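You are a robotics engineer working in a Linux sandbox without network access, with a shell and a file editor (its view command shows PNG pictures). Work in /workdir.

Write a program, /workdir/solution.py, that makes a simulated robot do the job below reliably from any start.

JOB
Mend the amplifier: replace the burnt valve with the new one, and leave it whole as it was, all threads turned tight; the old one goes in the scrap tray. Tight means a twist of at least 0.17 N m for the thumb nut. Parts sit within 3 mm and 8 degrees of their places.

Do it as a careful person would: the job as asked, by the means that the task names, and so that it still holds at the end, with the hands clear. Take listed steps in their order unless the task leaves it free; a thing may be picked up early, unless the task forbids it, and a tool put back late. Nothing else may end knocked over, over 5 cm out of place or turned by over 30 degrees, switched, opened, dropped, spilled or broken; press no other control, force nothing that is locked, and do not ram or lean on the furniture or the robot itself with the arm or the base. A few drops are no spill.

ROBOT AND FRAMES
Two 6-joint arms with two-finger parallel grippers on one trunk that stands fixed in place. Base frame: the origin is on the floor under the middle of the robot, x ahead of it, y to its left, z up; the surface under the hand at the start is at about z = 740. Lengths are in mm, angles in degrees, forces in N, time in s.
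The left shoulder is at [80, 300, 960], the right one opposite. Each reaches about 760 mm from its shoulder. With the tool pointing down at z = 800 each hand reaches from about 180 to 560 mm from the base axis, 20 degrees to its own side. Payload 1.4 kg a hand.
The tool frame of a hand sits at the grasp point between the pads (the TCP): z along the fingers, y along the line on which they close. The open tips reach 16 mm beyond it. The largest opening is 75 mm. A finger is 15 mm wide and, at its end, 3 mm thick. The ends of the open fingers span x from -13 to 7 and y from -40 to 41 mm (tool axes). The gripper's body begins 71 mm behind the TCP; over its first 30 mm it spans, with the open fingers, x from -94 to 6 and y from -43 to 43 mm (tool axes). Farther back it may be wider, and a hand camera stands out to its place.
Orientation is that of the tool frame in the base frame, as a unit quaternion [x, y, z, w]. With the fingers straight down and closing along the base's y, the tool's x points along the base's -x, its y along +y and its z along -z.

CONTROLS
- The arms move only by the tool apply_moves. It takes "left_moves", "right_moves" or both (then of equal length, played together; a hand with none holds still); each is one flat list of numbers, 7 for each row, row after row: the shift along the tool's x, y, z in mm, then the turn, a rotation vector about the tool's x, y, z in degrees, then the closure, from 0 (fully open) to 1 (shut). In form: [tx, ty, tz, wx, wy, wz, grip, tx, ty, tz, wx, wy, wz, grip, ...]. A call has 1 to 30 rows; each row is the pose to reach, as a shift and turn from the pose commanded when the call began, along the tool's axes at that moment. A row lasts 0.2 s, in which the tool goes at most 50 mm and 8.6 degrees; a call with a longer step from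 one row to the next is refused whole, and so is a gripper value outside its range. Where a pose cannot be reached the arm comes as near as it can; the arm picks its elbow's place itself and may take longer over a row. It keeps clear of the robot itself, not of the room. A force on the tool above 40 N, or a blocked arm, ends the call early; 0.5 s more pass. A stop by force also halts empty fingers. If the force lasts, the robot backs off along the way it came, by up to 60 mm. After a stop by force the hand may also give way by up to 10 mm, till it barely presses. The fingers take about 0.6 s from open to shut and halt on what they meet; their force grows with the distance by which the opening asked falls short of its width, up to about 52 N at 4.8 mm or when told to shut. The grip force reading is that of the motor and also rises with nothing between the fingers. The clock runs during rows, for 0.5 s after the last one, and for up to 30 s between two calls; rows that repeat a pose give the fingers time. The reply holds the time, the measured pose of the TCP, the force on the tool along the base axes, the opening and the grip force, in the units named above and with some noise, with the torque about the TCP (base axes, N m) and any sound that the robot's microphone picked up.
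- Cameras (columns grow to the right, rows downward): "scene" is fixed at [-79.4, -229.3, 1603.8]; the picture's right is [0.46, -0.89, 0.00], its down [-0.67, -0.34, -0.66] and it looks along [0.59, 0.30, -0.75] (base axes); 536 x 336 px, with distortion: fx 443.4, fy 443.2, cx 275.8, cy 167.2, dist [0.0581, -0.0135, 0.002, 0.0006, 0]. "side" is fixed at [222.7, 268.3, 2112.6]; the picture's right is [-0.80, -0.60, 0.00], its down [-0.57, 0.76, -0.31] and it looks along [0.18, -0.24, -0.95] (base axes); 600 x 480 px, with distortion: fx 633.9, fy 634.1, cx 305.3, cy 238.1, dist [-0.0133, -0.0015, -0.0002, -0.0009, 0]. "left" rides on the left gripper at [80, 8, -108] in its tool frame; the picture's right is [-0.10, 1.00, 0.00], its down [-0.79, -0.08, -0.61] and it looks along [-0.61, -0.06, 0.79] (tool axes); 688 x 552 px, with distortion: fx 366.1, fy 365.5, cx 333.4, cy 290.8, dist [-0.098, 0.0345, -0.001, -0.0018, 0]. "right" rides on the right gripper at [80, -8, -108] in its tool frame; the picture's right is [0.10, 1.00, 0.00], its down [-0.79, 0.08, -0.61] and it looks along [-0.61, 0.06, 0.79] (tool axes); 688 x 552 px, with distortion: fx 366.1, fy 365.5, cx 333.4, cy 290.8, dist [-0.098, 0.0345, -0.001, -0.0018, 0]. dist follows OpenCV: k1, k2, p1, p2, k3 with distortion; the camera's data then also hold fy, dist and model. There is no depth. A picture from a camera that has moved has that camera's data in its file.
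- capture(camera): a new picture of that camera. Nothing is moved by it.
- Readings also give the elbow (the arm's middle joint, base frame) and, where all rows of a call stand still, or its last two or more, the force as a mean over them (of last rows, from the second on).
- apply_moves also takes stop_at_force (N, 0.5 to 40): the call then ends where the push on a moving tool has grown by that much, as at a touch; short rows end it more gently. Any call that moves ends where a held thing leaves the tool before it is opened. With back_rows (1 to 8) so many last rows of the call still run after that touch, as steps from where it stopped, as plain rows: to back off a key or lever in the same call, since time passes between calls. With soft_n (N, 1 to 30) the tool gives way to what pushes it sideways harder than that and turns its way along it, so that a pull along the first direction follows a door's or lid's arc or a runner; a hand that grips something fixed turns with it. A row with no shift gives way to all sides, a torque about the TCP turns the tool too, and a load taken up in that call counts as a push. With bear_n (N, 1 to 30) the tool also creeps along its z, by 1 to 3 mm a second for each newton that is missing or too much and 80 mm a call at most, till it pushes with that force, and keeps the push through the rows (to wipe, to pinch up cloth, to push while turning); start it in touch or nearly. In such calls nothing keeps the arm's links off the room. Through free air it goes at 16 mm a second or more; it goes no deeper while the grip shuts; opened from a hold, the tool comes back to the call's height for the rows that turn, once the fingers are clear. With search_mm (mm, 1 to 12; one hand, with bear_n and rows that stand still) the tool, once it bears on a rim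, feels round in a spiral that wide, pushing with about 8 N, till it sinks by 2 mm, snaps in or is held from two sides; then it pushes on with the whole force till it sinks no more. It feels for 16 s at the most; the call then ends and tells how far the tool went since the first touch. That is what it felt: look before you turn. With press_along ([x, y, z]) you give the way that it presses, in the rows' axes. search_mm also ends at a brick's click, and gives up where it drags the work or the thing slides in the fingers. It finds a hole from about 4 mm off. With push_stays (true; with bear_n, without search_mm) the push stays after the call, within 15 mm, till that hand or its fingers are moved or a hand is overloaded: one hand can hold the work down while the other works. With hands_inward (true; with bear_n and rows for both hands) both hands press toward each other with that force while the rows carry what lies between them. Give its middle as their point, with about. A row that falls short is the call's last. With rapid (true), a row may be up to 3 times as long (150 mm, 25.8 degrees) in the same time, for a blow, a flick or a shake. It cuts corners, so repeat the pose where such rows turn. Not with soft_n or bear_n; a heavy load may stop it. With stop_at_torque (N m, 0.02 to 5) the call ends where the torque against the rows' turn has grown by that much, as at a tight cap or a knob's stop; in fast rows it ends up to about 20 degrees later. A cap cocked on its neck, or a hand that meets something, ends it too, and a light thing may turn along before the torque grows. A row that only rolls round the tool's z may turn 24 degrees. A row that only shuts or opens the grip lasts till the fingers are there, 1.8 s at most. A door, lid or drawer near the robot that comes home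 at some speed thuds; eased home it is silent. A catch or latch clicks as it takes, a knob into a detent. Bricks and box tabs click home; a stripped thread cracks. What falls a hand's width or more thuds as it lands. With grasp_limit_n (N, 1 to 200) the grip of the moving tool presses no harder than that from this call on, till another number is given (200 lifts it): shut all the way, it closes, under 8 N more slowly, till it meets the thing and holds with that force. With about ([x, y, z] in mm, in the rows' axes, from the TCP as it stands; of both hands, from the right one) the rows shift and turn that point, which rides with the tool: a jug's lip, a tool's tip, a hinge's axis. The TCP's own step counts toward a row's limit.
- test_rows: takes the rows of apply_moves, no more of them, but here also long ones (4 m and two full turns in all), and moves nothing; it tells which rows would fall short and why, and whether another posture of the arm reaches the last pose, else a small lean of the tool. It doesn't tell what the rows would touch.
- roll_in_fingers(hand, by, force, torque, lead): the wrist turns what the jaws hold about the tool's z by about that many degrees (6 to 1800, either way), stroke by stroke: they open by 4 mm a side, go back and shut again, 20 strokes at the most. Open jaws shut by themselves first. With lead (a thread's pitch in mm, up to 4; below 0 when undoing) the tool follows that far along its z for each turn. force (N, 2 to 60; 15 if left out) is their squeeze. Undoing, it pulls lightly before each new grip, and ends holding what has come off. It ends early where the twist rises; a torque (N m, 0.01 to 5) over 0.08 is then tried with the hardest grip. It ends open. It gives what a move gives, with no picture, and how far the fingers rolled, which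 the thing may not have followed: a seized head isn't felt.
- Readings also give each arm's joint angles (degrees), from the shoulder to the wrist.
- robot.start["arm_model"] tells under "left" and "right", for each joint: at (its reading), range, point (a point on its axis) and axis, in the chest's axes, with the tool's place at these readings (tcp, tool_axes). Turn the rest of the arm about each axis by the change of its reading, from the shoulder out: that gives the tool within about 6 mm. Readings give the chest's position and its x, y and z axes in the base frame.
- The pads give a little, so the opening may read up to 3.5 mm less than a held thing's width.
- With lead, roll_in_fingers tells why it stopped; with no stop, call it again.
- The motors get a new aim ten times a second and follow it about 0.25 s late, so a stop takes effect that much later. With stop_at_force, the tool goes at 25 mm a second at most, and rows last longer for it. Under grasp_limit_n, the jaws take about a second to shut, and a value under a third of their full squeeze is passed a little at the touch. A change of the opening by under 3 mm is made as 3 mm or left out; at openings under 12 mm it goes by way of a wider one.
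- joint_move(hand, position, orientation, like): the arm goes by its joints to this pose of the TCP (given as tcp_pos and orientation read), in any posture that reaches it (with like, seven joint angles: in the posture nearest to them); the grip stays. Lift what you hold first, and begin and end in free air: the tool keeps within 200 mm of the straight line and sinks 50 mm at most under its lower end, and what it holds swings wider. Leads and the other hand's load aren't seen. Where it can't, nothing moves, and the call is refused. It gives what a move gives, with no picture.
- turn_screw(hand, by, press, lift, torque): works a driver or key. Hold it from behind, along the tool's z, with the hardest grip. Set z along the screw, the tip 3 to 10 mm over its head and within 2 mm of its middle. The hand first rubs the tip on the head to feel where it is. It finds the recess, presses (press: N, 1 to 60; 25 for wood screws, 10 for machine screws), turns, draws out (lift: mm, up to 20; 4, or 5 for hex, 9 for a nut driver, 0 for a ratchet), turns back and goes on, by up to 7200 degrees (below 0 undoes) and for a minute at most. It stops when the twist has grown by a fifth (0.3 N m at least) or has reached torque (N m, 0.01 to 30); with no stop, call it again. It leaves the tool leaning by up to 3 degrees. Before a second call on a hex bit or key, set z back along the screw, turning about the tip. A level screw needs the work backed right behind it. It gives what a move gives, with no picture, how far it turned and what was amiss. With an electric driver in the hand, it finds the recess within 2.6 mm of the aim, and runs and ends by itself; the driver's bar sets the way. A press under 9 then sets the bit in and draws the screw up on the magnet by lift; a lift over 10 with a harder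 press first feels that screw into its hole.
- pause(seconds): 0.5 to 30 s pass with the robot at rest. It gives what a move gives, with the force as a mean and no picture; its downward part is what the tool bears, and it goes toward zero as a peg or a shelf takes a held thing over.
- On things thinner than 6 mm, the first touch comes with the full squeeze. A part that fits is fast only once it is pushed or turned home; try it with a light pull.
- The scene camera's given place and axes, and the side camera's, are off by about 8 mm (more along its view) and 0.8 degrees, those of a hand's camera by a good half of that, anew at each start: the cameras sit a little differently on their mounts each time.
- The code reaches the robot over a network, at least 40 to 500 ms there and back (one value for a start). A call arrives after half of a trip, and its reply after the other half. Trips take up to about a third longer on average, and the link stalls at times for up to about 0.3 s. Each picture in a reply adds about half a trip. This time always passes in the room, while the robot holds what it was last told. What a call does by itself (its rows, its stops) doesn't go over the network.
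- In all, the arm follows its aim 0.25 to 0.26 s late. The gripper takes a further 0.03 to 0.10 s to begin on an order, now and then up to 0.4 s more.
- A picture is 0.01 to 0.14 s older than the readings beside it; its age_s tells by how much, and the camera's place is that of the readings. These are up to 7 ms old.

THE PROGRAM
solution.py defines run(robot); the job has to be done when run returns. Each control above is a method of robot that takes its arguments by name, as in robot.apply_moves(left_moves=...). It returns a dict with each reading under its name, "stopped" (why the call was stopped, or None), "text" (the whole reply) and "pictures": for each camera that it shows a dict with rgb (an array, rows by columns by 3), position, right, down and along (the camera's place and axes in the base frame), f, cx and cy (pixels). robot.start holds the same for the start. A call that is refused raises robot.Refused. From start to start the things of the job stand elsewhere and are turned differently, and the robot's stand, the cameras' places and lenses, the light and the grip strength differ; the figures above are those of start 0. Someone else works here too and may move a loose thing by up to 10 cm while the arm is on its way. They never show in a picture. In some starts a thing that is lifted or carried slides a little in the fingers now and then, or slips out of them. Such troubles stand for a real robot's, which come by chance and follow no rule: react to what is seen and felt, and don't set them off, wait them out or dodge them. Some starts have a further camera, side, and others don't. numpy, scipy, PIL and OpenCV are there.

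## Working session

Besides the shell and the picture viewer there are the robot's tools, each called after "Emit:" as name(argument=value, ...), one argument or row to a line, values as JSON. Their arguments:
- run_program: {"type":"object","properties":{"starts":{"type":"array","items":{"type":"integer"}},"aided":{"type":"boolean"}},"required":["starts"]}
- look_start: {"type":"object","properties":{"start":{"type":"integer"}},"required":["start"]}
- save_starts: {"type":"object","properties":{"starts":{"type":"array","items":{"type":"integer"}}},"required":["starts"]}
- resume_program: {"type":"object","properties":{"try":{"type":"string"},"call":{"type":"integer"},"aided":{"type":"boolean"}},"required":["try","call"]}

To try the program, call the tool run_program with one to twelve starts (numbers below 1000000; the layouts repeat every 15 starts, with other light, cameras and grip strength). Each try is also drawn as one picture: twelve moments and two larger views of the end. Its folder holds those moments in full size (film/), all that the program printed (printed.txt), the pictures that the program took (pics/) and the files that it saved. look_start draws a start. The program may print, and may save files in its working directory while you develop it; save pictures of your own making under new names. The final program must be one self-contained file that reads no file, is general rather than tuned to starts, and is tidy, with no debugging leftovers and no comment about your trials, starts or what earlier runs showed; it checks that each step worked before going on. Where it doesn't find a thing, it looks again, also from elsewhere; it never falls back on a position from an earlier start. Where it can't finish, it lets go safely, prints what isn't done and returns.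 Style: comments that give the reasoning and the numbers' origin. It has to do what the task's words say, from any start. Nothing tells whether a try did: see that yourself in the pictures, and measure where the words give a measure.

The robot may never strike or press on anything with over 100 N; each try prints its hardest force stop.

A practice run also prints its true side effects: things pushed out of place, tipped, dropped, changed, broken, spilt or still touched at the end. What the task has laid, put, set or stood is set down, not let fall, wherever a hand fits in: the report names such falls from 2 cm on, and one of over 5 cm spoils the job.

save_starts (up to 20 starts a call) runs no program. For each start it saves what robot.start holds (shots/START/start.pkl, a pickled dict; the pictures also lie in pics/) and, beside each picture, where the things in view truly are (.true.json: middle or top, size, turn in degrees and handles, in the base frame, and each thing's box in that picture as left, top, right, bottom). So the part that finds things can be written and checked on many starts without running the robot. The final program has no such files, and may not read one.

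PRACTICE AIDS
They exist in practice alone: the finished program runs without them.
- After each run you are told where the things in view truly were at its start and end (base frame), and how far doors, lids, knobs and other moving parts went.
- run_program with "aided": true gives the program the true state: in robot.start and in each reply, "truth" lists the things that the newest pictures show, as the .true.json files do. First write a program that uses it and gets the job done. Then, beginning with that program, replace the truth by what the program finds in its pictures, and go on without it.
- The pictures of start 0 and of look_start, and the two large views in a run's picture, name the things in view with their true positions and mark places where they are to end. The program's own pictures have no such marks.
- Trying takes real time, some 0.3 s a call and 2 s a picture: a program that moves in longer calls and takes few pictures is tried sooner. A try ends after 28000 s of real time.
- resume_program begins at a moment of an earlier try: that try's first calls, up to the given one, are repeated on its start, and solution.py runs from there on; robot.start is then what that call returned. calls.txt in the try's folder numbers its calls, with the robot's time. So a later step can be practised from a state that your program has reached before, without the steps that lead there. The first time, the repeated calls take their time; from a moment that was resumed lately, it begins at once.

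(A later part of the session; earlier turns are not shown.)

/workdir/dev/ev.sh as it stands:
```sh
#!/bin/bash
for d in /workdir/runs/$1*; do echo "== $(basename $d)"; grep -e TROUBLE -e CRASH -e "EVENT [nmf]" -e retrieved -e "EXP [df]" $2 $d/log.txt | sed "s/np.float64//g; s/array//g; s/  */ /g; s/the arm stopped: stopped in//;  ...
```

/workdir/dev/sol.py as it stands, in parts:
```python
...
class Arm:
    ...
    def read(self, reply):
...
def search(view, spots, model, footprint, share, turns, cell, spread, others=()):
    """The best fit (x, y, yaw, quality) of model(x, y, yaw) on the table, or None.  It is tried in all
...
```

Emit:
run_program(
  starts=[211,212,213,214,215,216],
  aided=true,
)

```text
start 211: the program ran to its end; ended at 1750 s after 714 calls; force stops 0; side effects: none; picture: runs/059_start211/film.png
truly, at the start (base frame, mm): valve cage middle [425.0, -170.0, 860.0], turned -135.0 degrees; preamp valve middle [467.0, -128.0, 821.0], turned -135.0 degrees; new valve middle [393.0, -86.0, 755.0], turned 156.0 degrees; rectifier valve middle [383.0, -213.0, 826.0], turned -135.0 degrees; thumb nut middle [496.0, -99.0, 897.0], turned -135.0 degrees; thumb nut middle [354.0, -242.0, 897.0], turned -135.0 degrees; burnt valve middle [425.0, -170.0, 831.0], turned -135.0 degrees; amp scrap top [657.0, -69.0, 744.0], turned -112.0 degrees; amplifier chassis middle [448.0, -193.0, 822.0], turned -135.0 degrees; amplifier tone knob middle [352.0, -180.0, 775.0], turned to -135.0 degrees (shut -135.0, open 135.0); red bar magnet middle [319.0, -401.0, 752.0], turned -135.0 degrees; brass base plate middle [270.0, -352.0, 760.0], turned -135.0 degrees; amplifier volume knob middle [386.0, -146.0, 775.0], turned to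 -135.0 degrees (shut -135.0, open 135.0); blue bar magnet middle [349.0, -431.0, 752.0], turned -135.0 degrees; bass pickup cover middle [395.0, -482.0, 750.0], turned -135.0 degrees; cream bobbin middle [163.0, -441.0, 746.0], turned -135.0 degrees
truly, at the end (base frame, mm): valve cage middle [424.0, -170.0, 860.0], turned -135.0 degrees; preamp valve middle [467.0, -128.0, 821.0], turned -135.0 degrees; new valve middle [425.0, -170.0, 831.0], turned -133.0 degrees; rectifier valve middle [383.0, -213.0, 826.0], turned -135.0 degrees; thumb nut middle [496.0, -99.0, 897.0], turned -159.0 degrees; thumb nut middle [354.0, -242.0, 897.0], turned -101.0 degrees; burnt valve middle [678.0, -57.0, 759.0], turned 65.0 degrees; amp scrap top [657.0, -69.0, 744.0], turned -112.0 degrees; brass base plate middle [270.0, -352.0, 760.0], turned -135.0 degrees; amplifier tone knob middle [352.0, -180.0, 775.0], turned to -135.0 degrees (shut -135.0, open 135.0); red bar magnet middle [319.0, -401.0, 752.0], turned -135.0 degrees; blue bar magnet middle [349.0, -431.0, 752.0], turned -135.0 degrees; amplifier volume knob middle [386.0, -146.0, 775.0], turned to -135.0 degrees (shut -135.0, open 135.0); amplifier chassis middle [448.0, -193.0, 822.0], turned -135.0 degrees; bass pickup cover middle [395.0, -482.0, 750.0], turned -135.0 degrees; cream bobbin middle [163.0, -441.0, 746.0], turned -135.0 degrees
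truly, parts that move: amplifier tone knob turns from -135 (shut) to 135 (open) degrees: -135 at the start, -135 to -135 on the way, -135 at the end; amplifier volume knob turns from -135 (shut) to 135 (open) degrees: -135 at the start, -135 to -135 on the way, -135 at the end
fitting the new valve: a pose is out of reach
a nut is tight at 0.40 N m
a nut is tight at 0.34 N m
The amplifier is mended.

start 212: the program ran to its end; ended at 1749 s after 645 calls; force stops 0; side effects: none; picture: runs/059_start212/film.png
truly, at the start (base frame, mm): valve cage middle [460.0, -206.0, 860.0], turned -135.0 degrees; preamp valve middle [503.0, -163.0, 821.0], turned -135.0 degrees; new valve middle [447.0, -79.0, 755.0], turned 66.0 degrees; rectifier valve middle [418.0, -248.0, 826.0], turned -135.0 degrees; thumb nut middle [532.0, -134.0, 897.0], turned -135.0 degrees; thumb nut middle [389.0, -277.0, 897.0], turned -135.0 degrees; burnt valve middle [460.0, -206.0, 831.0], turned -135.0 degrees; amp scrap top [526.0, 56.0, 744.0], turned 101.0 degrees; brass base plate middle [305.0, -387.0, 760.0], turned -135.0 degrees; amplifier tone knob middle [387.0, -215.0, 775.0], turned to -135.0 degrees (shut -135.0, open 135.0); red bar magnet middle [354.0, -436.0, 752.0], turned -135.0 degrees; amplifier volume knob middle [421.0, -181.0, 775.0], turned to -135.0 degrees (shut -135.0, open 135.0); amplifier chassis middle [483.0, -228.0, 822.0], turned -135.0 degrees; blue bar magnet middle [384.0, -466.0, 752.0], turned -135.0 degrees; cream bobbin middle [199.0, -476.0, 746.0], turned -135.0 degrees; bass pickup cover middle [430.0, -518.0, 750.0], turned -135.0 degrees
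truly, at the end (base frame, mm): valve cage middle [459.0, -206.0, 860.0], turned -135.0 degrees; preamp valve middle [503.0, -163.0, 821.0], turned -135.0 degrees; new valve middle [460.0, -206.0, 831.0], turned -135.0 degrees; rectifier valve middle [418.0, -248.0, 826.0], turned -135.0 degrees; thumb nut middle [532.0, -134.0, 897.0], turned -104.0 degrees; thumb nut middle [389.0, -277.0, 897.0], turned 103.0 degrees; burnt valve middle [534.0, 52.0, 759.0], turned 65.0 degrees; amp scrap top [526.0, 56.0, 744.0], turned 101.0 degrees; amplifier tone knob middle [387.0, -215.0, 775.0], turned to -135.0 degrees (shut -135.0, open 135.0); brass base plate middle [305.0, -387.0, 760.0], turned -135.0 degrees; amplifier volume knob middle [421.0, -181.0, 775.0], turned to -135.0 degrees (shut -135.0, open 135.0); red bar magnet middle [354.0, -436.0, 752.0], turned -135.0 degrees; amplifier chassis middle [483.0, -228.0, 822.0], turned -135.0 degrees; blue bar magnet middle [384.0, -466.0, 752.0], turned -135.0 degrees; cream bobbin middle [199.0, -476.0, 746.0], turned -135.0 degrees; bass pickup cover middle [430.0, -518.0, 750.0], turned -135.0 degrees
truly, parts that move: amplifier tone knob turns from -135 (shut) to 135 (open) degrees: -135 at the start, -135 to -135 on the way, -135 at the end; amplifier volume knob turns from -135 (shut) to 135 (open) degrees: -135 at the start, -135 to -135 on the way, -135 at the end
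a nut is tight at 0.32 N m
a nut is tight at 0.35 N m
The amplifier is mended.

start 213: the program ran to its end; ended at 1672 s after 671 calls; force stops 0; side effects: none; picture: runs/059_start213/film.png
truly, at the start (base frame, mm): valve cage middle [471.0, 130.0, 860.0], turned -90.0 degrees; preamp valve middle [471.0, 190.0, 821.0], turned -90.0 degrees; new valve middle [363.0, 336.0, 755.0], turned -65.0 degrees; rectifier valve middle [471.0, 70.0, 826.0], turned -90.0 degrees; thumb nut middle [471.0, 231.0, 897.0], turned -90.0 degrees; thumb nut middle [471.0, 29.0, 897.0], turned -90.0 degrees; burnt valve middle [471.0, 130.0, 831.0], turned -90.0 degrees; amp scrap top [587.0, 348.0, 744.0], turned -104.0 degrees; cream bobbin middle [477.0, -246.0, 746.0], turned -90.0 degrees; black bobbin middle [477.0, -364.0, 746.0], turned -90.0 degrees; amplifier volume knob middle [426.0, 120.0, 775.0], turned to -135.0 degrees (shut -135.0, open 135.0); amplifier chassis middle [503.0, 130.0, 822.0], turned -90.0 degrees; scrap tray middle [587.0, 348.0, 753.0], turned -104.0 degrees; brass base plate middle [490.0, -108.0, 760.0], turned -90.0 degrees; amplifier tone knob middle [426.0, 72.0, 775.0], turned to -135.0 degrees (shut -135.0, open 135.0); red bar magnet middle [559.0, -108.0, 752.0], turned -90.0 degrees
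truly, at the end (base frame, mm): valve cage middle [470.0, 130.0, 860.0], turned -90.0 degrees; preamp valve middle [471.0, 190.0, 821.0], turned -90.0 degrees; new valve middle [471.0, 130.0, 831.0], turned -90.0 degrees; rectifier valve middle [471.0, 70.0, 826.0], turned -90.0 degrees; thumb nut middle [471.0, 231.0, 897.0], turned -44.0 degrees; thumb nut middle [471.0, 29.0, 897.0], turned -125.0 degrees; burnt valve middle [597.0, 343.0, 759.0], turned -93.0 degrees; amp scrap top [587.0, 348.0, 744.0], turned -104.0 degrees; cream bobbin middle [477.0, -246.0, 746.0], turned -90.0 degrees; black bobbin middle [477.0, -364.0, 746.0], turned -90.0 degrees; amplifier volume knob middle [426.0, 120.0, 775.0], turned to -135.0 degrees (shut -135.0, open 135.0); brass base plate middle [490.0, -108.0, 760.0], turned -90.0 degrees; amplifier chassis middle [503.0, 130.0, 822.0], turned -90.0 degrees; amplifier tone knob middle [426.0, 72.0, 775.0], turned to -135.0 degrees (shut -135.0, open 135.0); red bar magnet middle [559.0, -108.0, 752.0], turned -90.0 degrees; scrap tray middle [587.0, 348.0, 753.0], turned -104.0 degrees
truly, parts that move: amplifier volume knob turns from -135 (shut) to 135 (open) degrees: -135 at the start, -135 to -135 on the way, -135 at the end; amplifier tone knob turns from -135 (shut) to 135 (open) degrees: -135 at the start, -135 to -135 on the way, -135 at the end
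putting back the cage: the cage doesn't come down
a nut is tight at 0.34 N m
a nut is tight at 0.40 N m
The amplifier is mended.

start 214: the program ran to its end; ended at 1496 s after 564 calls; force stops 0; side effects: none; picture: runs/059_start214/film.png
truly, at the start (base frame, mm): valve cage middle [471.0, 230.0, 860.0], turned -90.0 degrees; preamp valve middle [471.0, 290.0, 821.0], turned -90.0 degrees; new valve middle [394.0, 358.0, 755.0], turned 175.0 degrees; rectifier valve middle [471.0, 170.0, 826.0], turned -90.0 degrees; thumb nut middle [471.0, 331.0, 897.0], turned -90.0 degrees; thumb nut middle [471.0, 129.0, 897.0], turned -90.0 degrees; burnt valve middle [471.0, 230.0, 831.0], turned -90.0 degrees; amp scrap top [545.0, 430.0, 744.0], turned -93.0 degrees; black bobbin middle [477.0, -264.0, 746.0], turned -90.0 degrees; cream bobbin middle [477.0, -146.0, 746.0], turned -90.0 degrees; brass base plate middle [490.0, -8.0, 760.0], turned -90.0 degrees; red bar magnet middle [559.0, -8.0, 752.0], turned -90.0 degrees; blue bar magnet middle [601.0, -8.0, 752.0], turned -90.0 degrees; bass pickup cover middle [670.0, -12.0, 750.0], turned -90.0 degrees; scrap tray middle [545.0, 430.0, 753.0], turned -93.0 degrees; amplifier volume knob middle [426.0, 220.0, 775.0], turned to -135.0 degrees (shut -135.0, open 135.0)
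truly, at the end (base frame, mm): valve cage middle [470.0, 230.0, 860.0], turned -90.0 degrees; preamp valve middle [471.0, 290.0, 821.0], turned -90.0 degrees; new valve middle [471.0, 230.0, 831.0], turned -90.0 degrees; rectifier valve middle [471.0, 170.0, 826.0], turned -90.0 degrees; thumb nut middle [471.0, 331.0, 897.0], turned 175.0 degrees; thumb nut middle [471.0, 129.0, 897.0], turned -131.0 degrees; burnt valve middle [545.0, 411.0, 759.0], turned 81.0 degrees; amp scrap top [545.0, 430.0, 744.0], turned -93.0 degrees; amplifier volume knob middle [426.0, 220.0, 775.0], turned to -135.0 degrees (shut -135.0, open 135.0); black bobbin middle [477.0, -264.0, 746.0], turned -90.0 degrees; amplifier tone knob middle [426.0, 172.0, 775.0], turned to -135.0 degrees (shut -135.0, open 135.0); amplifier chassis middle [503.0, 230.0, 822.0], turned -90.0 degrees; cream bobbin middle [477.0, -146.0, 746.0], turned -90.0 degrees; scrap tray middle [545.0, 430.0, 753.0], turned -93.0 degrees; brass base plate middle [490.0, -8.0, 760.0], turned -90.0 degrees; red bar magnet middle [559.0, -8.0, 752.0], turned -90.0 degrees
truly, parts that move: amplifier volume knob turns from -135 (shut) to 135 (open) degrees: -135 at the start, -135 to -135 on the way, -135 at the end; amplifier tone knob turns from -135 (shut) to 135 (open) degrees: -135 at the start, -135 to -135 on the way, -135 at the end
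a nut is tight at 0.40 N m
a nut is tight at 0.38 N m
The amplifier is mended.

start 215: the program ran to its end; ended at 2222 s after 847 calls; force stops 0; side effects: none; picture: runs/059_start215/film.png
truly, at the start (base frame, mm): valve cage middle [471.0, 130.0, 860.0], turned -90.0 degrees; preamp valve middle [471.0, 190.0, 821.0], turned -90.0 degrees; new valve middle [397.0, 322.0, 755.0], turned 149.0 degrees; rectifier valve middle [471.0, 70.0, 826.0], turned -90.0 degrees; thumb nut middle [471.0, 231.0, 897.0], turned -90.0 degrees; thumb nut middle [471.0, 29.0, 897.0], turned -90.0 degrees; burnt valve middle [471.0, 130.0, 831.0], turned -90.0 degrees; amp scrap top [608.0, 340.0, 744.0], turned -99.0 degrees; cream bobbin middle [477.0, -246.0, 746.0], turned -90.0 degrees; black bobbin middle [477.0, -364.0, 746.0], turned -90.0 degrees; amplifier volume knob middle [426.0, 120.0, 775.0], turned to -135.0 degrees (shut -135.0, open 135.0); amplifier chassis middle [503.0, 130.0, 822.0], turned -90.0 degrees; brass base plate middle [490.0, -108.0, 760.0], turned -90.0 degrees; scrap tray middle [608.0, 340.0, 753.0], turned -99.0 degrees; amplifier tone knob middle [426.0, 72.0, 775.0], turned to -135.0 degrees (shut -135.0, open 135.0); red bar magnet middle [559.0, -108.0, 752.0], turned -90.0 degrees
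truly, at the end (base frame, mm): valve cage middle [470.0, 130.0, 860.0], turned -90.0 degrees; preamp valve middle [471.0, 190.0, 821.0], turned -90.0 degrees; new valve middle [471.0, 130.0, 831.0], turned -89.0 degrees; rectifier valve middle [471.0, 70.0, 826.0], turned -90.0 degrees; thumb nut middle [471.0, 231.0, 897.0], turned 146.0 degrees; thumb nut middle [471.0, 29.0, 897.0], turned -54.0 degrees; burnt valve middle [621.0, 336.0, 759.0], turned -97.0 degrees; amp scrap top [608.0, 340.0, 744.0], turned -99.0 degrees; cream bobbin middle [477.0, -246.0, 746.0], turned -90.0 degrees; black bobbin middle [477.0, -364.0, 746.0], turned -90.0 degrees; amplifier volume knob middle [426.0, 120.0, 775.0], turned to -135.0 degrees (shut -135.0, open 135.0); brass base plate middle [490.0, -108.0, 760.0], turned -90.0 degrees; amplifier chassis middle [503.0, 130.0, 822.0], turned -90.0 degrees; amplifier tone knob middle [426.0, 72.0, 775.0], turned to -135.0 degrees (shut -135.0, open 135.0); red bar magnet middle [559.0, -108.0, 752.0], turned -90.0 degrees; blue bar magnet middle [601.0, -108.0, 752.0], turned -90.0 degrees
truly, parts that move: amplifier volume knob turns from -135 (shut) to 135 (open) degrees: -135 at the start, -135 to -135 on the way, -135 at the end; amplifier tone knob turns from -135 (shut) to 135 (open) degrees: -135 at the start, -135 to -135 on the way, -135 at the end
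standing the new valve: the arm stopped: stopped in row 6 (left hand): the held thing left the tool; the commanded pose is now the measured one
taking off a nut: the arm stopped: stopped in row 6 (left hand): the held thing left the tool; the commanded pose is now the measured one
taking off the cage: the arm stopped: stopped in row 7 (left hand): the held thing left the tool; the commanded pose is now the measured one
fitting the new valve: the new valve doesn't go in
a nut is tight at 0.35 N m
a nut is tight at 0.43 N m
The amplifier is mended.

start 216: the program ran to its end; ended at 1519 s after 631 calls; force stops 0; side effects: none; picture: runs/059_start216/film.png
truly, at the start (base frame, mm): valve cage middle [425.0, -170.0, 860.0], turned -135.0 degrees; preamp valve middle [467.0, -128.0, 821.0], turned -135.0 degrees; new valve middle [345.0, -95.0, 755.0], turned 157.0 degrees; rectifier valve middle [383.0, -213.0, 826.0], turned -135.0 degrees; thumb nut middle [496.0, -99.0, 897.0], turned -135.0 degrees; thumb nut middle [354.0, -242.0, 897.0], turned -135.0 degrees; burnt valve middle [425.0, -170.0, 831.0], turned -135.0 degrees; amp scrap top [641.0, -47.0, 744.0], turned -164.0 degrees; amplifier chassis middle [448.0, -193.0, 822.0], turned -135.0 degrees; amplifier tone knob middle [352.0, -180.0, 775.0], turned to -135.0 degrees (shut -135.0, open 135.0); red bar magnet middle [319.0, -401.0, 752.0], turned -135.0 degrees; brass base plate middle [270.0, -352.0, 760.0], turned -135.0 degrees; blue bar magnet middle [349.0, -431.0, 752.0], turned -135.0 degrees; amplifier volume knob middle [386.0, -146.0, 775.0], turned to -135.0 degrees (shut -135.0, open 135.0); bass pickup cover middle [395.0, -482.0, 750.0], turned -135.0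 degrees; cream bobbin middle [163.0, -441.0, 746.0], turned -135.0 degrees
truly, at the end (base frame, mm): valve cage middle [424.0, -171.0, 860.0], turned -135.0 degrees; preamp valve middle [467.0, -128.0, 821.0], turned -135.0 degrees; new valve middle [425.0, -170.0, 831.0], turned -132.0 degrees; rectifier valve middle [383.0, -213.0, 826.0], turned -135.0 degrees; thumb nut middle [496.0, -99.0, 897.0], turned 164.0 degrees; thumb nut middle [354.0, -242.0, 897.0], turned -99.0 degrees; burnt valve middle [645.0, -41.0, 759.0], turned 166.0 degrees; amp scrap top [641.0, -47.0, 744.0], turned -164.0 degrees; brass base plate middle [270.0, -352.0, 760.0], turned -135.0 degrees; amplifier tone knob middle [352.0, -180.0, 775.0], turned to -135.0 degrees (shut -135.0, open 135.0); red bar magnet middle [319.0, -401.0, 752.0], turned -135.0 degrees; blue bar magnet middle [349.0, -431.0, 752.0], turned -135.0 degrees; amplifier chassis middle [448.0, -193.0, 822.0], turned -135.0 degrees; amplifier volume knob middle [386.0, -146.0, 775.0], turned to -135.0 degrees (shut -135.0, open 135.0); bass pickup cover middle [395.0, -482.0, 750.0], turned -135.0 degrees; cream bobbin middle [163.0, -441.0, 746.0], turned -135.0 degrees
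truly, parts that move: amplifier tone knob turns from -135 (shut) to 135 (open) degrees: -135 at the start, -135 to -135 on the way, -135 at the end; amplifier volume knob turns from -135 (shut) to 135 (open) degrees: -135 at the start, -135 to -135 on the way, -135 at the end
a nut is tight at 0.42 N m
a nut is tight at 0.40 N m
The amplifier is mended.
```

```bash
cd /workdir; sh dev/ev.sh 059 | grep -v retrieved; echo; n=$(grep -n "TROUBLE" runs/059_start211/log.txt | head -1 | cut -d: -f1); sed -n "$((n-14)),$((n+14))p" runs/059_start211/log.txt | cut -c1-190; echo; n=$(grep -n "TROUBLE" runs/059_start213/log.txt | head -1 | cut -d: -f1); sed -n "$((n-16)),$((n+30))p" runs/059_start213/log.txt | grep -v settle| cut -c1-190
```

```text
== 059_start211
[388 998s] TROUBLE a pose is out of reach [fit_valve, insert, approach, line, follow, run_joints]
== 059_start212
== 059_start213
[394 967s] TROUBLE the cage doesnt come down [replace_cage, lower_cage, lower]
== 059_start214
== 059_start215
[46 134s] TROUBLE  row 6 (left hand): the held thing left the tool [stand_valve, pick_lying_valve, lay_out_valve, fetch, rise, line, follow, run_joints, send]
[281 872s] EVENT nut at [414.3 184.7 747. ] tilt 0
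[281 872s] TROUBLE  row 6 (left hand): the held thing left the tool [remove_nut, park_nut, put_down, set_down, carry_nut, travel, travel, run_joints, send]
[318 948s] EVENT nut at [358.1 138. 747. ] tilt 0
[337 991s] TROUBLE  row 7 (left hand): the held thing left the tool [park_cage, carry_cage, line, follow, run_joints, send]
[499 1312s] TROUBLE the new valve doesnt go in [fit_valve, insert]
== 059_start216

[375 965s]   match new valve (0.23, 45, array([ 1.19, -0.01, -0.07, -0.01, -0.03,  0.  ]), 1.4)
[375 965s]   line 359 0.93 116 True
[375 965s]   line noted off [-0.2 -0.7 -0.2] z 792 tilt 0/0.1 yaw -177/-179
[375 965s]   hold new valve 0.56 (array([ 5.24, -2.33, 53.93]), array([-0.46,  0.2 , -0.87]))
[378 970s]   match new valve (0.31, 46, array([ 0.11, -0.3 , -0.16,  0.02, -0.03,  0.  ]), 0.4)
[380 975s]   settle 0 [ 0.63  0.19 -1.24  0.03  0.05  0.01]
[381 976s]   grip new valve 27.0
[383 979s]   match new valve (0.43, 44, array([-0.78,  0.11,  0.18, -0.63, -1.08, -0.01]), 0.7)
[383 979s]   truth off [-1.4 -1.3 -0.2] z 809 tilt 1/0.5 yaw -177/-179
[388 998s]   match new valve (0.34, 24, array([-0.31, -0.33, -0.15,  0.32, -1.18, -0.02]), 0.8)
[388 998s]   truth off [-0.4  0.2 -0.3] z 851 tilt 0/0.2 yaw -132/-134
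[388 998s]   line 125 0.39 116 True
[388 998s]   line noted off [-0.4  0.2 -0.3] z 851 tilt 0/0.2 yaw -132/-134
[388 998s]   match chassis (0.45, 170, array([ 0.12, -0.49,  0.86, -0.01, -0.03, -0.16]), 1.7)
[388 998s] TROUBLE a pose is out of reach ['fit_valve', 'insert', 'approach', 'line', 'follow', 'run_joints']
[394 1016s]   match new valve (0.45, 41, array([-0.64,  0.29,  0.03, -0.54, -1.27, -0.01]), 0.6)
[394 1016s]   truth off [-0.8  0.2  0.4] z 816 tilt 1/0.4 yaw -174/-50
[394 1016s]   match stand (0.59, 99, array([-0.1 ,  0.4 ,  0.58,  0.  , -0.02, -0.04]), 0.6)
[399 1024s]   settle 4 [ 0.09  0.21 -2.19  0.1  -0.26 -0.67]
[401 1028s]   peck [0. 0.] [-0.09 -0.21 17.19] [ 3.05  1.87 14.27] [1.3  0.66 9.84] off [0.1 0.4 0.6] z 803 tilt 0/0.1 yaw -174/-50
[407 1038s]   settle 4 [-0.82 -0.38 -1.18 -0.35  0.22  0.15]
[409 1042s]   peck [-1.51 -0.83] [-0.69 -0.45 16.18] [ 0.26  0.12 11.42] [-0.59 -0.52  2.87] off [ 0.2 -0.2  0.5] z 796 tilt 1/0.4 yaw -175/-50
[410 1044s]   lower [-0.54 -0.55 -0.95  0.33 -0.2  -0.16] [2.8, 2.2, 5.9] off [ 0.1 -0.2  0.4] z 792 tilt 1/0.4 yaw -175/-50
[414 1049s]   match new valve (0.28, 41, array([ 0.56, -0.39, -0.01,  0.01, -0.03,  0.  ]), 0.7)
[415 1049s]   match new valve (0.31, 45, array([-0.01,  0.07, -0.2 ,  0.02, -0.04,  0.  ]), 0.2)
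[417 1053s]   match new valve (0.35, 50, array([-0.48, -0.27, -0.44,  0.01, -0.03,  0.  ]), 1.0)
[417 1053s]   line 277 0.05 116 True
[420 1060s]   match new valve (0.25, 57, array([-0.13,  1.01,  0.33,  0.04,  0.05,  0.  ]), 1.0)
[420 1060s]   line 39 0.06 116 True

[367 918s] STEP 9 gathering a nut call 367 real 449.3
[367 918s] STEP 10 gathering a nut call 367 real 449.33
[367 918s] STEP 11 putting back the cage call 367 real 449.36
[367 918s]   hold cage 0.74 (array([ -3.93,  -1.69, 922.66]), array([ 0.34,  0.32, -0.88]))
[370 923s]   match chassis (0.35, 179, array([-0.06,  0.09,  0.74, -0.  ,  0.11,  0.05]), 0.3)
[373 927s]   match cage (0.51, 160, array([-0.22, -0.15,  0.18, -0.05, -0.05, -0.07]), 0.5)
[379 936s]   grip cage 9.5
[382 946s]   match cage (0.59, 140, array([ 0.4 , -0.36, -0.59, -0.  , -0.11,  0.35]), 0.8)
[382 946s]   truth off [ 0.9  0.1 -1.4] z 981 tilt 1/0.9 yaw -90/-90
[384 950s]   match cage (0.57, 122, array([ 0.39, -0.34, -0.58,  0.07, -0.1 ,  0.39]), 0.8)
[384 950s]   truth off [ 0.  -0.6 -0.4] z 883 tilt 1/1.1 yaw -90/-90
[392 963s]   peck [0. 0.] [ 0.2   0.57 19.57] [-0.9   1.12 16.33] [-0.4  -1.05  7.38] off [-0.5  1.9  1.9] z 870 tilt 4/0.3 yaw -89/-91
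[393 965s]   lower [ 3.71 -0.72  5.66  0.07 -0.27 -0.38] [-0.3, 0.1, 13.9] off [-0.7  2.6  3.6] z 870 tilt 4/0.2 yaw -89/-91
[394 967s]   lower [ 8.34 -3.68  4.83 -0.07 -0.61 -0.59] [-1.7, 0.8, 17.3] off [-0.1  3.6  3.5] z 869 tilt 4/0.5 yaw -89/-91
[394 967s] TROUBLE the cage doesn't come down ['replace_cage', 'lower_cage', 'lower']
[396 972s] EVENT slide valve cage [ 1.3 -3.4  3.5] z 880.0 tilt 4 4
[396 972s]   cage places [72.36 44.98 24.36]
[396 972s]   cage place [  24.9  -168.17  -57.08] -0.05
[401 985s]   match cage (0.62, 156, array([-0.34, -0.58,  0.63,  4.31,  0.09,  2.01]), 5.5)
[401 985s]   truth off [-1.8  3.9  0.4] z 835 tilt 4/0.3 yaw -88/-91
[407 995s]   lower [-13.43  16.67  -0.56   0.9    0.67   0.18] [-1.8, 2.9, 13.1] off [ 0.4 -1.2  0.7] z 804 tilt 0/1.1 yaw -90/-90
[411 999s]   match cage (0.43, 140, array([ 0.31, -0.5 ,  1.1 , -0.28, -0.03,  0.45]), 2.1)
[411 999s]   parked off [ 0.1 -0.6 -0.4] z 804 tilt 0/0.9 yaw -90/-90
[411 999s]   hold cage 0.74 (array([ -3.93,  -1.69, 922.66]), array([ 0.34,  0.32, -0.88]))
[414 1003s]   match chassis (0.37, 185, array([ 0.28, -0.64, -0.14,  0.01,  0.07, -0.09]), 0.5)
[417 1007s]   match cage (0.48, 152, array([-0.05,  0.1 , -0.02, -0.15, -0.04, -0.03]), 0.3)
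[421 1013s]   grip cage 9.5
[424 1023s]   match cage (0.59, 142, array([ 0.48, -0.65, -0.91, -0.32,  0.28,  0.26]), 0.9)
[424 1023s]   truth off [-0.6 -1.2 -1.2] z 984 tilt 1/0.5 yaw -90/-90
[426 1028s]   match cage (0.57, 121, array([ 0.44, -0.63, -0.9 , -0.29,  0.23,  0.32]), 0.9)
[426 1028s]   truth off [-1.1 -2.  -1.5] z 882 tilt 1/1.0 yaw -90/-90
[433 1039s]   peck [0. 0.] [-0.41  0.37 20.23] [-0.76  0.53 15.94] [-1.68  0.82  0.55] off [ 0.9 -0.6 -0.2] z 861 tilt 1/1.2 yaw -90/-90
[434 1040s]   lower [-16.05  10.08  -0.79   0.59   0.9   -0.04] [-0.6, -0.4, 8.5] off [ 1.3 -0.6  1.4] z 861 tilt 1/1.2 yaw -90/-90
[438 1045s]   match cage (0.54, 173, array([-0.85,  0.46, -0.17, -0.02, -0.02,  0.05]), 1.3)
[438 1045s]   cage on off [-1.2  0.6 -0.6] z 860 tilt 0/0.2 yaw -90/-90
[438 1045s] STEP 12 screwing on a nut call 438 real 493.04
[442 1057s]   match nut (0.31, 41, array([ 0.17, -0.36,  0.02,  0.01, -0.01,  0.  ]), 0.5)
[448 1066s]   grip nut 22.8
[457 1102s]   match nut (0.38, 32, array([-0.36,  0.06,  1.79, -0.26, -0.43, -0.01]), 2.7)
[457 1102s]   truth off [ 0.5 -0.3 -0.6] z 922 tilt 1/0.6 yaw -97/-14
[457 1102s]   match cage (0.42, 139, array([-1.2 ,  0.28,  0.56, -0.1 , -0.11,  0.08]), 1.4)
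```

```bash
cd /workdir; sed -n '/STEP 8/,/STEP 9/p' runs/059_start215/log.txt | grep -v settle | cut -c1-170
```

```text
[396 1120s] STEP 8 fitting the new valve call 396 real 538.27
[398 1126s]   match new valve (0.43, 99, array([-0.7 ,  0.99,  0.62, -0.03, -0.04,  0.  ]), 1.0)
[398 1126s]   line 202 1.11 116 True
[398 1126s]   line noted off [ 0.9 -1.2 -1.5] z 792 tilt 0/0.0 yaw 159/156
[398 1126s]   hold new valve 0.91 (array([ 2.71, -3.73, 62.83]), array([-0.2 ,  0.28, -0.94]))
[401 1132s]   match new valve (0.36, 81, array([ 0.78,  0.15,  0.3 , -0.02, -0.08,  0.  ]), 1.4)
[405 1140s]   grip new valve 27.4
[407 1142s]   match new valve (0.34, 55, array([ 0.17,  0.07, -0.85, -0.8 , -0.39,  0.03]), 0.8)
[407 1142s]   truth off [ 0.3 -1.1 -1.5] z 815 tilt 0/0.7 yaw 159/156
[411 1153s]   match new valve (0.44, 68, array([-1.96, -1.12,  0.85,  1.28, -1.55,  0.01]), 0.6)
[411 1153s]   truth off [ 0.9  1.2 -1.8] z 853 tilt 1/0.2 yaw -88/-90
[411 1153s]   line 1 1.49 116 True
[411 1153s]   line noted off [ 0.9  1.2 -1.8] z 853 tilt 1/0.2 yaw -88/-90
[411 1153s]   match chassis (0.36, 302, array([-0.11, -0.04,  0.41,  0.18, -0.11,  0.16]), 0.5)
[415 1162s]   peck [0. 0.] [ 0.12 -0.1  15.44] [ 0.8  -0.41 14.79] [ 0.75 -0.39 14.46] off [ 1.   0.  -0.9] z 845 tilt 0/0.4 yaw -90/-90
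[423 1175s]   peck [-1.02  0.13] [-0.22 -0.12 15.42] [-0.38  0.12 14.94] [-0.81  0.33 14.19] off [ 1.5  0.3 -0.6] z 845 tilt 0/0.4 yaw -89/-90
[428 1184s]   peck [0.65 1.23] [ 0.17  1.37 16.22] [ 0.18  1.38 14.98] [-0.    1.47 14.58] off [ 1.6  0.2 -1. ] z 845 tilt 0/0.3 yaw -89/-90
[436 1199s]   peck [-1.06 -1.27] [-1.16 -1.39 16.71] [-0.13 -1.86 14.87] [-0.35 -1.81 14.52] off [ 1.   0.2 -0.9] z 845 tilt 0/0.2 yaw -89/-89
[441 1208s]   peck [-2.2  -0.57] [-2.06 -0.5  15.56] [-2.09 -0.47 14.71] [-2.32 -0.52 14.39] off [ 0.9  0.1 -0.8] z 845 tilt 0/0.2 yaw -90/-90
[447 1218s]   peck [1.49 0.85] [ 1.7   0.52 15.27] [ 1.51  0.61 14.86] [ 1.02  0.86 13.61] off [ 1.6  0.  -0. ] z 845 tilt 1/0.6 yaw -90/-90
[455 1233s]   peck [-1.58  1.27] [-0.45  1.06 15.48] [-0.61  1.14 14.88] [-0.92  1.29 14.38] off [ 0.9  0.3 -0.8] z 845 tilt 0/0.6 yaw -89/-90
[459 1240s]   peck [ 2.01 -1.02] [ 1.9  -0.56 15.14] [ 1.7  -0.46 14.8 ] [ 1.5  -0.36 14.43] off [ 1.1  0.  -0.8] z 845 tilt 0/0.3 yaw -89/-90
[467 1254s]   peck [-0.91 -1.05] [ 0.39 -1.38 15.49] [-0.08 -1.15 14.75] [-0.55 -0.92 13.99] off [ 1.3  0.4 -0.4] z 845 tilt 0/0.2 yaw -89/-90
[473 1265s]   peck [2.24 1.88] [ 2.75  2.16 15.24] [ 2.4   2.33 14.18] [ 2.14  2.46 13.97] off [ 1.5  0.1 -0.4] z 845 tilt 0/0.2 yaw -90/-90
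[481 1280s]   peck [-1.72 -2.14] [-0.44 -1.79 15.06] [-1.1 -1.5 14. ] [-1.4  -1.36 13.7 ] off [ 2.  -0.2 -0.1] z 845 tilt 0/0.1 yaw -89/-90
[486 1289s]   peck [-1.82  0.8 ] [-1.53  0.46 15.42] [-1.45  0.43 14.75] [-1.55  0.5  14.44] off [ 1.2  0.2 -0.8] z 845 tilt 0/0.3 yaw -89/-90
[492 1300s]   peck [3.23 0.39] [ 2.94 -0.01 15.35] [ 2.32  0.28 13.9 ] [ 2.21  0.34 13.82] off [ 1.4  0.2 -0.2] z 845 tilt 0/0.2 yaw -89/-89
[498 1310s]   peck [ 1.88 -2.18] [ 2.17 -2.09 15.  ] [ 1.8  -1.92 14.41] [ 1.61 -1.91 14.28] off [ 1.9  0.3 -0.7] z 845 tilt 0/0.1 yaw -89/-90
[499 1312s] TROUBLE the new valve doesn't go in ['fit_valve', 'insert']
[505 1330s]   match new valve (0.51, 79, array([-1.92,  0.28,  1.24, -0.09, -1.06,  0.02]), 0.4)
[505 1330s]   truth off [ 1.4 -0.3 -2.2] z 810 tilt 1/0.6 yaw -117/-120
[505 1330s]   match stand (0.59, 92, array([ 1.06,  0.06,  0.68, -0.  , -0.04, -0.02]), 2.0)
[509 1338s]   peck [0. 0.] [ 0.38  0.28 14.77] [ 0.99  0.27 11.91] [ 0.76 -0.03 11.44] off [ 2.  -0.2 -1.1] z 803 tilt 0/0.1 yaw -117/-120
[513 1346s]   peck [-0.99  0.01] [-1.42  0.26 15.83] [-1.34  0.28  9.05] [-2.95  0.16  2.38] off [ 1.6 -0.3 -2.1] z 793 tilt 0/0.2 yaw -117/-120
[514 1348s]   lower [-2.76  0.17  0.56 -0.01  0.19 -0.08] [0.3, 0.3, 7.3] off [ 1.5 -0.3 -1.2] z 792 tilt 0/0.2 yaw -117/-120
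[518 1353s]   match new valve (0.3, 64, array([-0.92,  0.17, -0.33,  0.06, -0.02,  0.  ]), 0.9)
[519 1353s]   match new valve (0.32, 69, array([-0.11, -0.02, -0.15,  0.04, -0.02,  0.  ]), 0.2)
[521 1357s]   match new valve (0.31, 55, array([-0.23,  0.  ,  0.2 ,  0.01, -0.01,  0.  ]), 0.1)
[521 1357s]   line 1 1.24 116 True
[521 1357s]   line noted off [ 0.1 -0.3 -0.4] z 792 tilt 0/0.1 yaw -117/-119
[521 1357s]   hold new valve 0.94 (array([ 2.71, -3.73, 62.83]), array([-0.2 ,  0.28, -0.94]))
[524 1361s]   match new valve (0.31, 67, array([ 0.2 , -0.4 , -0.14,  0.05, -0.02,  0.  ]), 0.7)
[527 1367s]   grip new valve 27.4
[529 1370s]   match new valve (0.46, 73, array([-3.42, -0.08,  2.34,  0.3 , -1.32,  0.01]), 0.9)
[529 1370s]   truth off [-0.8  0.6 -0.7] z 816 tilt 1/0.1 yaw -117/-119
[533 1382s]   match new valve (0.41, 63, array([-2.48, -1.74,  1.53,  1.23, -1.28,  0.02]), 0.9)
[533 1382s]   truth off [-0.8 -0.3 -0.2] z 856 tilt 0/0.5 yaw -88/-90
[533 1382s]   line 0 1.51 116 True
[533 1382s]   line noted off [-0.8 -0.3 -0.2] z 856 tilt 0/0.5 yaw -88/-90
[533 1382s]   match chassis (0.37, 309, array([-0.12,  0.3 ,  0.35,  0.2 , -0.1 ,  0.2 ]), 0.8)
[540 1396s]   peck [0. 0.] [ 0.26 -0.4  15.96] [-0.66  0.13 13.57] [-0.86  0.26 13.03] off [-0.4 -0.1  0.6] z 845 tilt 1/0.3 yaw -89/-90
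[544 1403s]   peck [ 1.12 -0.21] [ 0.8  -0.42 16.18] [ 2.77 -1.32 13.63] [ 2.54 -1.33 13.23] off [-0.6 -0.7  0.4] z 845 tilt 0/0.3 yaw -89/-89
[549 1412s]   peck [0.19 0.49] [ 0.45  0.47 14.03] [ 0.69  0.5  13.56] [ 0.48  0.62 13.1 ] off [ 0.4 -0.5  0.5] z 845 tilt 1/0.4 yaw -89/-90
[554 1421s]   peck [-0.43 -1.12] [-0.32 -0.87 14.57] [-0.52 -0.78 13.34] [-0.88 -0.75 12.96] off [-0.4 -0.4  0.7] z 845 tilt 0/0.1 yaw -88/-89
[560 1432s]   peck [ 0.57 -0.96] [ 0.46 -1.05 14.05] [ 0.66 -1.13 13.19] [ 0.6  -1.1  13.11] off [ 0.2 -0.9  0.5] z 845 tilt 0/0.1 yaw -89/-90
[565 1441s]   peck [1.56 1.06] [ 1.99  0.8  15.41] [ 2.26  0.71 13.53] [ 2.12  0.78 13.11] off [-0.1 -0.6  0.5] z 845 tilt 1/0.5 yaw -89/-90
[573 1454s]   peck [-0.47  1.82] [-0.03  1.59 14.05] [-1.01  2.09 12.61] [-1.27  2.21 12.3 ] off [-0.2 -1.1  1.3] z 845 tilt 1/0.5 yaw -89/-90
[577 1462s]   peck [-1.99 -0.65] [-2.07 -0.29 14.23] [-3.01  0.17 13.12] [-3.16  0.24 13.01] off [-0.1 -0.9  0.6] z 845 tilt 1/0.6 yaw -89/-90
[584 1475s]   peck [1.28 1.72] [ 1.16  1.84 16.24] [ 0.55  2.15 13.34] [ 0.19  2.33 12.99] off [-0.3 -0.   0.7] z 845 tilt 1/0.6 yaw -88/-89
[588 1482s]   peck [-1.19 -2.04] [-0.94 -2.08 14.55] [-0.55 -2.21  9.91] [-1.19 -2.11  0.69] off [-0.1 -0.9 -0. ] z 832 tilt 0/0.2 yaw -89/-90
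[590 1486s]   push 8 [-1.59 -2.36 -0.72 -0.04  0.3  -0.09] [1.0, 0.2, 13.0] 27.4 off [ 0.3 -0.6  1.4] z 832 tilt 0/0.3 yaw -89/-90
[591 1488s]   push 15 [-2.76 -2.67 -2.85 -0.19  0.45 -0.12] [-1.5, -0.8, 20.0] 27.4 off [ 1.3 -0.4  3.5] z 832 tilt 0/0.3 yaw -89/-90
[592 1490s]   TEXT apply_moves ['heard: snap']
[592 1490s]   push 20 [-5.26 -2.38 -5.56 -0.24  0.81 -0.15] [-0.4, -0.4, 24.1] 27.4 off [ 3.6 -0.7  5.2] z 831 tilt 0/0.7 yaw -89/-90
[593 1492s] EVENT slide new valve [3.9 2.5 3.2] z 831.0 tilt 0 0
[595 1496s] STEP 9 gathering a nut call 595 real 680.85
```

```bash
cd /workdir; grep -n "def raised" -A6 src/10_geometry.py; grep -n "raised(self\.\(amp\|room\|stand\|near\|tray\|cage\)\|raised(cage" src/*.py; python3 - <<'EOF'
import glob,re
rows=[]
for f in sorted(glob.glob('/workdir/runs/0[3-9]*/log.txt')):
    if int(f.split('/')[3][:3])<38: continue
    L=open(f).read().split('\n')
    for i,l in enumerate(L):
        m=re.search(r'\]\s+line (\d+) (\S+) (\d+) (\w+)',l)
        if m:
            n=re.search(r'line noted .* z (\d+) .*yaw (-?\d+)/(-?\d+)',L[i+1])
            rows.append((float(m[2]),int(m[1]),m[4],n and int(n[1]),n and (int(n[2])-int(n[3])+180)%360-180,f.split('/')[3]))
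rows.sort()
print(len(rows))
print('none:',[r[0] for r in rows if r[3] is None][::3], max(r[0] for r in rows if r[3] is None))
for r in [r for r in rows if r[3]][:30]: print(r)
import numpy as np
print([r for r in rows if r[3] and r[3]<800 and abs(r[4]-2)>3])
print([(r[0],r[1]) for r in rows if r[3] and r[3]>800 and 4<r[1]<356])
EOF
```

```text
89:def raised(T, dz):
90-    return frame(dz * UP) @ T
91-
92-
93-def blend(T0, T1, count):
94-    """Poses on the straight way from T0 to T1, without T0."""
95-    turn = rotvec(T1 @ inv(T0))
src/50_job.py:270:        return raised(self.amp, SOCKET)
src/50_job.py:275:        return raised(self.stand.pose, STAND_TOP)
src/55_valves.py:255:        seat = raised(self.near_chassis(view, SOCKET * UP), SOCKET)
src/60_nuts.py:314:        self.lower(raised(cage.pose, TABLE - DECK - cage.pose[2, 3]), within=12)
src/60_nuts.py:346:        self.travel(raised(self.amp, 25) @ hold)
src/60_nuts.py:352:        arm.line(raised(self.amp, entry + 12) @ inv(self.grasp), step=6, learn=False)
267
none: [0.0, 0.0, 0.0, -0.0, -0.0, -0.0, -0.0, -0.0, -0.0, -0.0, 0.0, -0.0, 0.0, 0.0, 0.0, 0.01, 0.01, 0.01, 0.01, 0.01, 0.01, 0.01, 0.01, 0.02, 0.02, 0.02, 0.02, 0.02, 0.02, 0.02, 0.02, 0.02, 0.02, 0.03, 0.03, 0.03, 0.04, 0.04, 0.04, 0.04, 0.05, 0.05, 0.05, 0.05, 0.05, 0.05, 0.06, 0.06, 0.06, 0.07, 0.07, 0.09, 0.12, 0.21, 0.25, 0.28, 0.45, 0.51] 0.58
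(0.38, 156, 'True', 792, 2, '039_start49')
(0.39, 125, 'True', 851, 2, '059_start211')
(0.41, 9, 'True', 792, -1, '058_start209')
(0.41, 18, 'True', 792, 0, '038_start27')
(0.42, 5, 'True', 792, 1, '039_start51')
(0.53, 166, 'True', 792, 4, '043_start65')
(0.57, 20, 'True', 792, -3, '058_start208')
(0.57, 353, 'True', 792, 0, '043_start47')
(0.6, 13, 'True', 792, 0, '039_start47')
(0.64, 200, 'True', 792, 2, '038_start22')
(0.64, 354, 'False', 850, 0, '039_start47')
(0.66, 157, 'True', 792, 2, '055_start109')
(0.68, 201, 'True', 792, 1, '046_start86')
(0.7, 157, 'True', 792, 1, '046_start79')
(0.73, 155, 'True', 792, 2, '039_start49')
(0.74, 0, 'True', 792, -1, '039_start51')
(0.75, 1, 'True', 792, -1, '038_start13')
(0.75, 19, 'True', 792, -2, '058_start210')
(0.76, 0, 'True', 792, 3, '057_start111')
(0.81, 191, 'True', 792, 3, '059_start213')
(0.81, 233, 'True', 792, 2, '059_start211')
(0.84, 4, 'True', 792, -2, '043_start47')
(0.85, 8, 'True', 792, -3, '043_start69')
(0.92, 21, 'True', 792, 1, '053_start86')
(0.92, 189, 'True', 792, 2, '056_start108')
(0.92, 338, 'True', 792, 1, '046_start75')
(0.92, 357, 'True', 792, 0, '039_start47')
(0.93, 163, 'True', 792, 2, '046_start87')
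(0.93, 189, 'True', 792, 2, '055_start108')
(0.93, 359, 'True', 792, 2, '059_start211')
[(0.57, 20, 'True', 792, -3, '058_start208'), (0.75, 19, 'True', 792, -2, '058_start210'), (0.84, 4, 'True', 792, -2, '043_start47'), (0.85, 8, 'True', 792, -3, '043_start69'), (1.1, 3, 'True', 792, -2, '043_start47')]
[(0.39, 125), (0.64, 354)]
```

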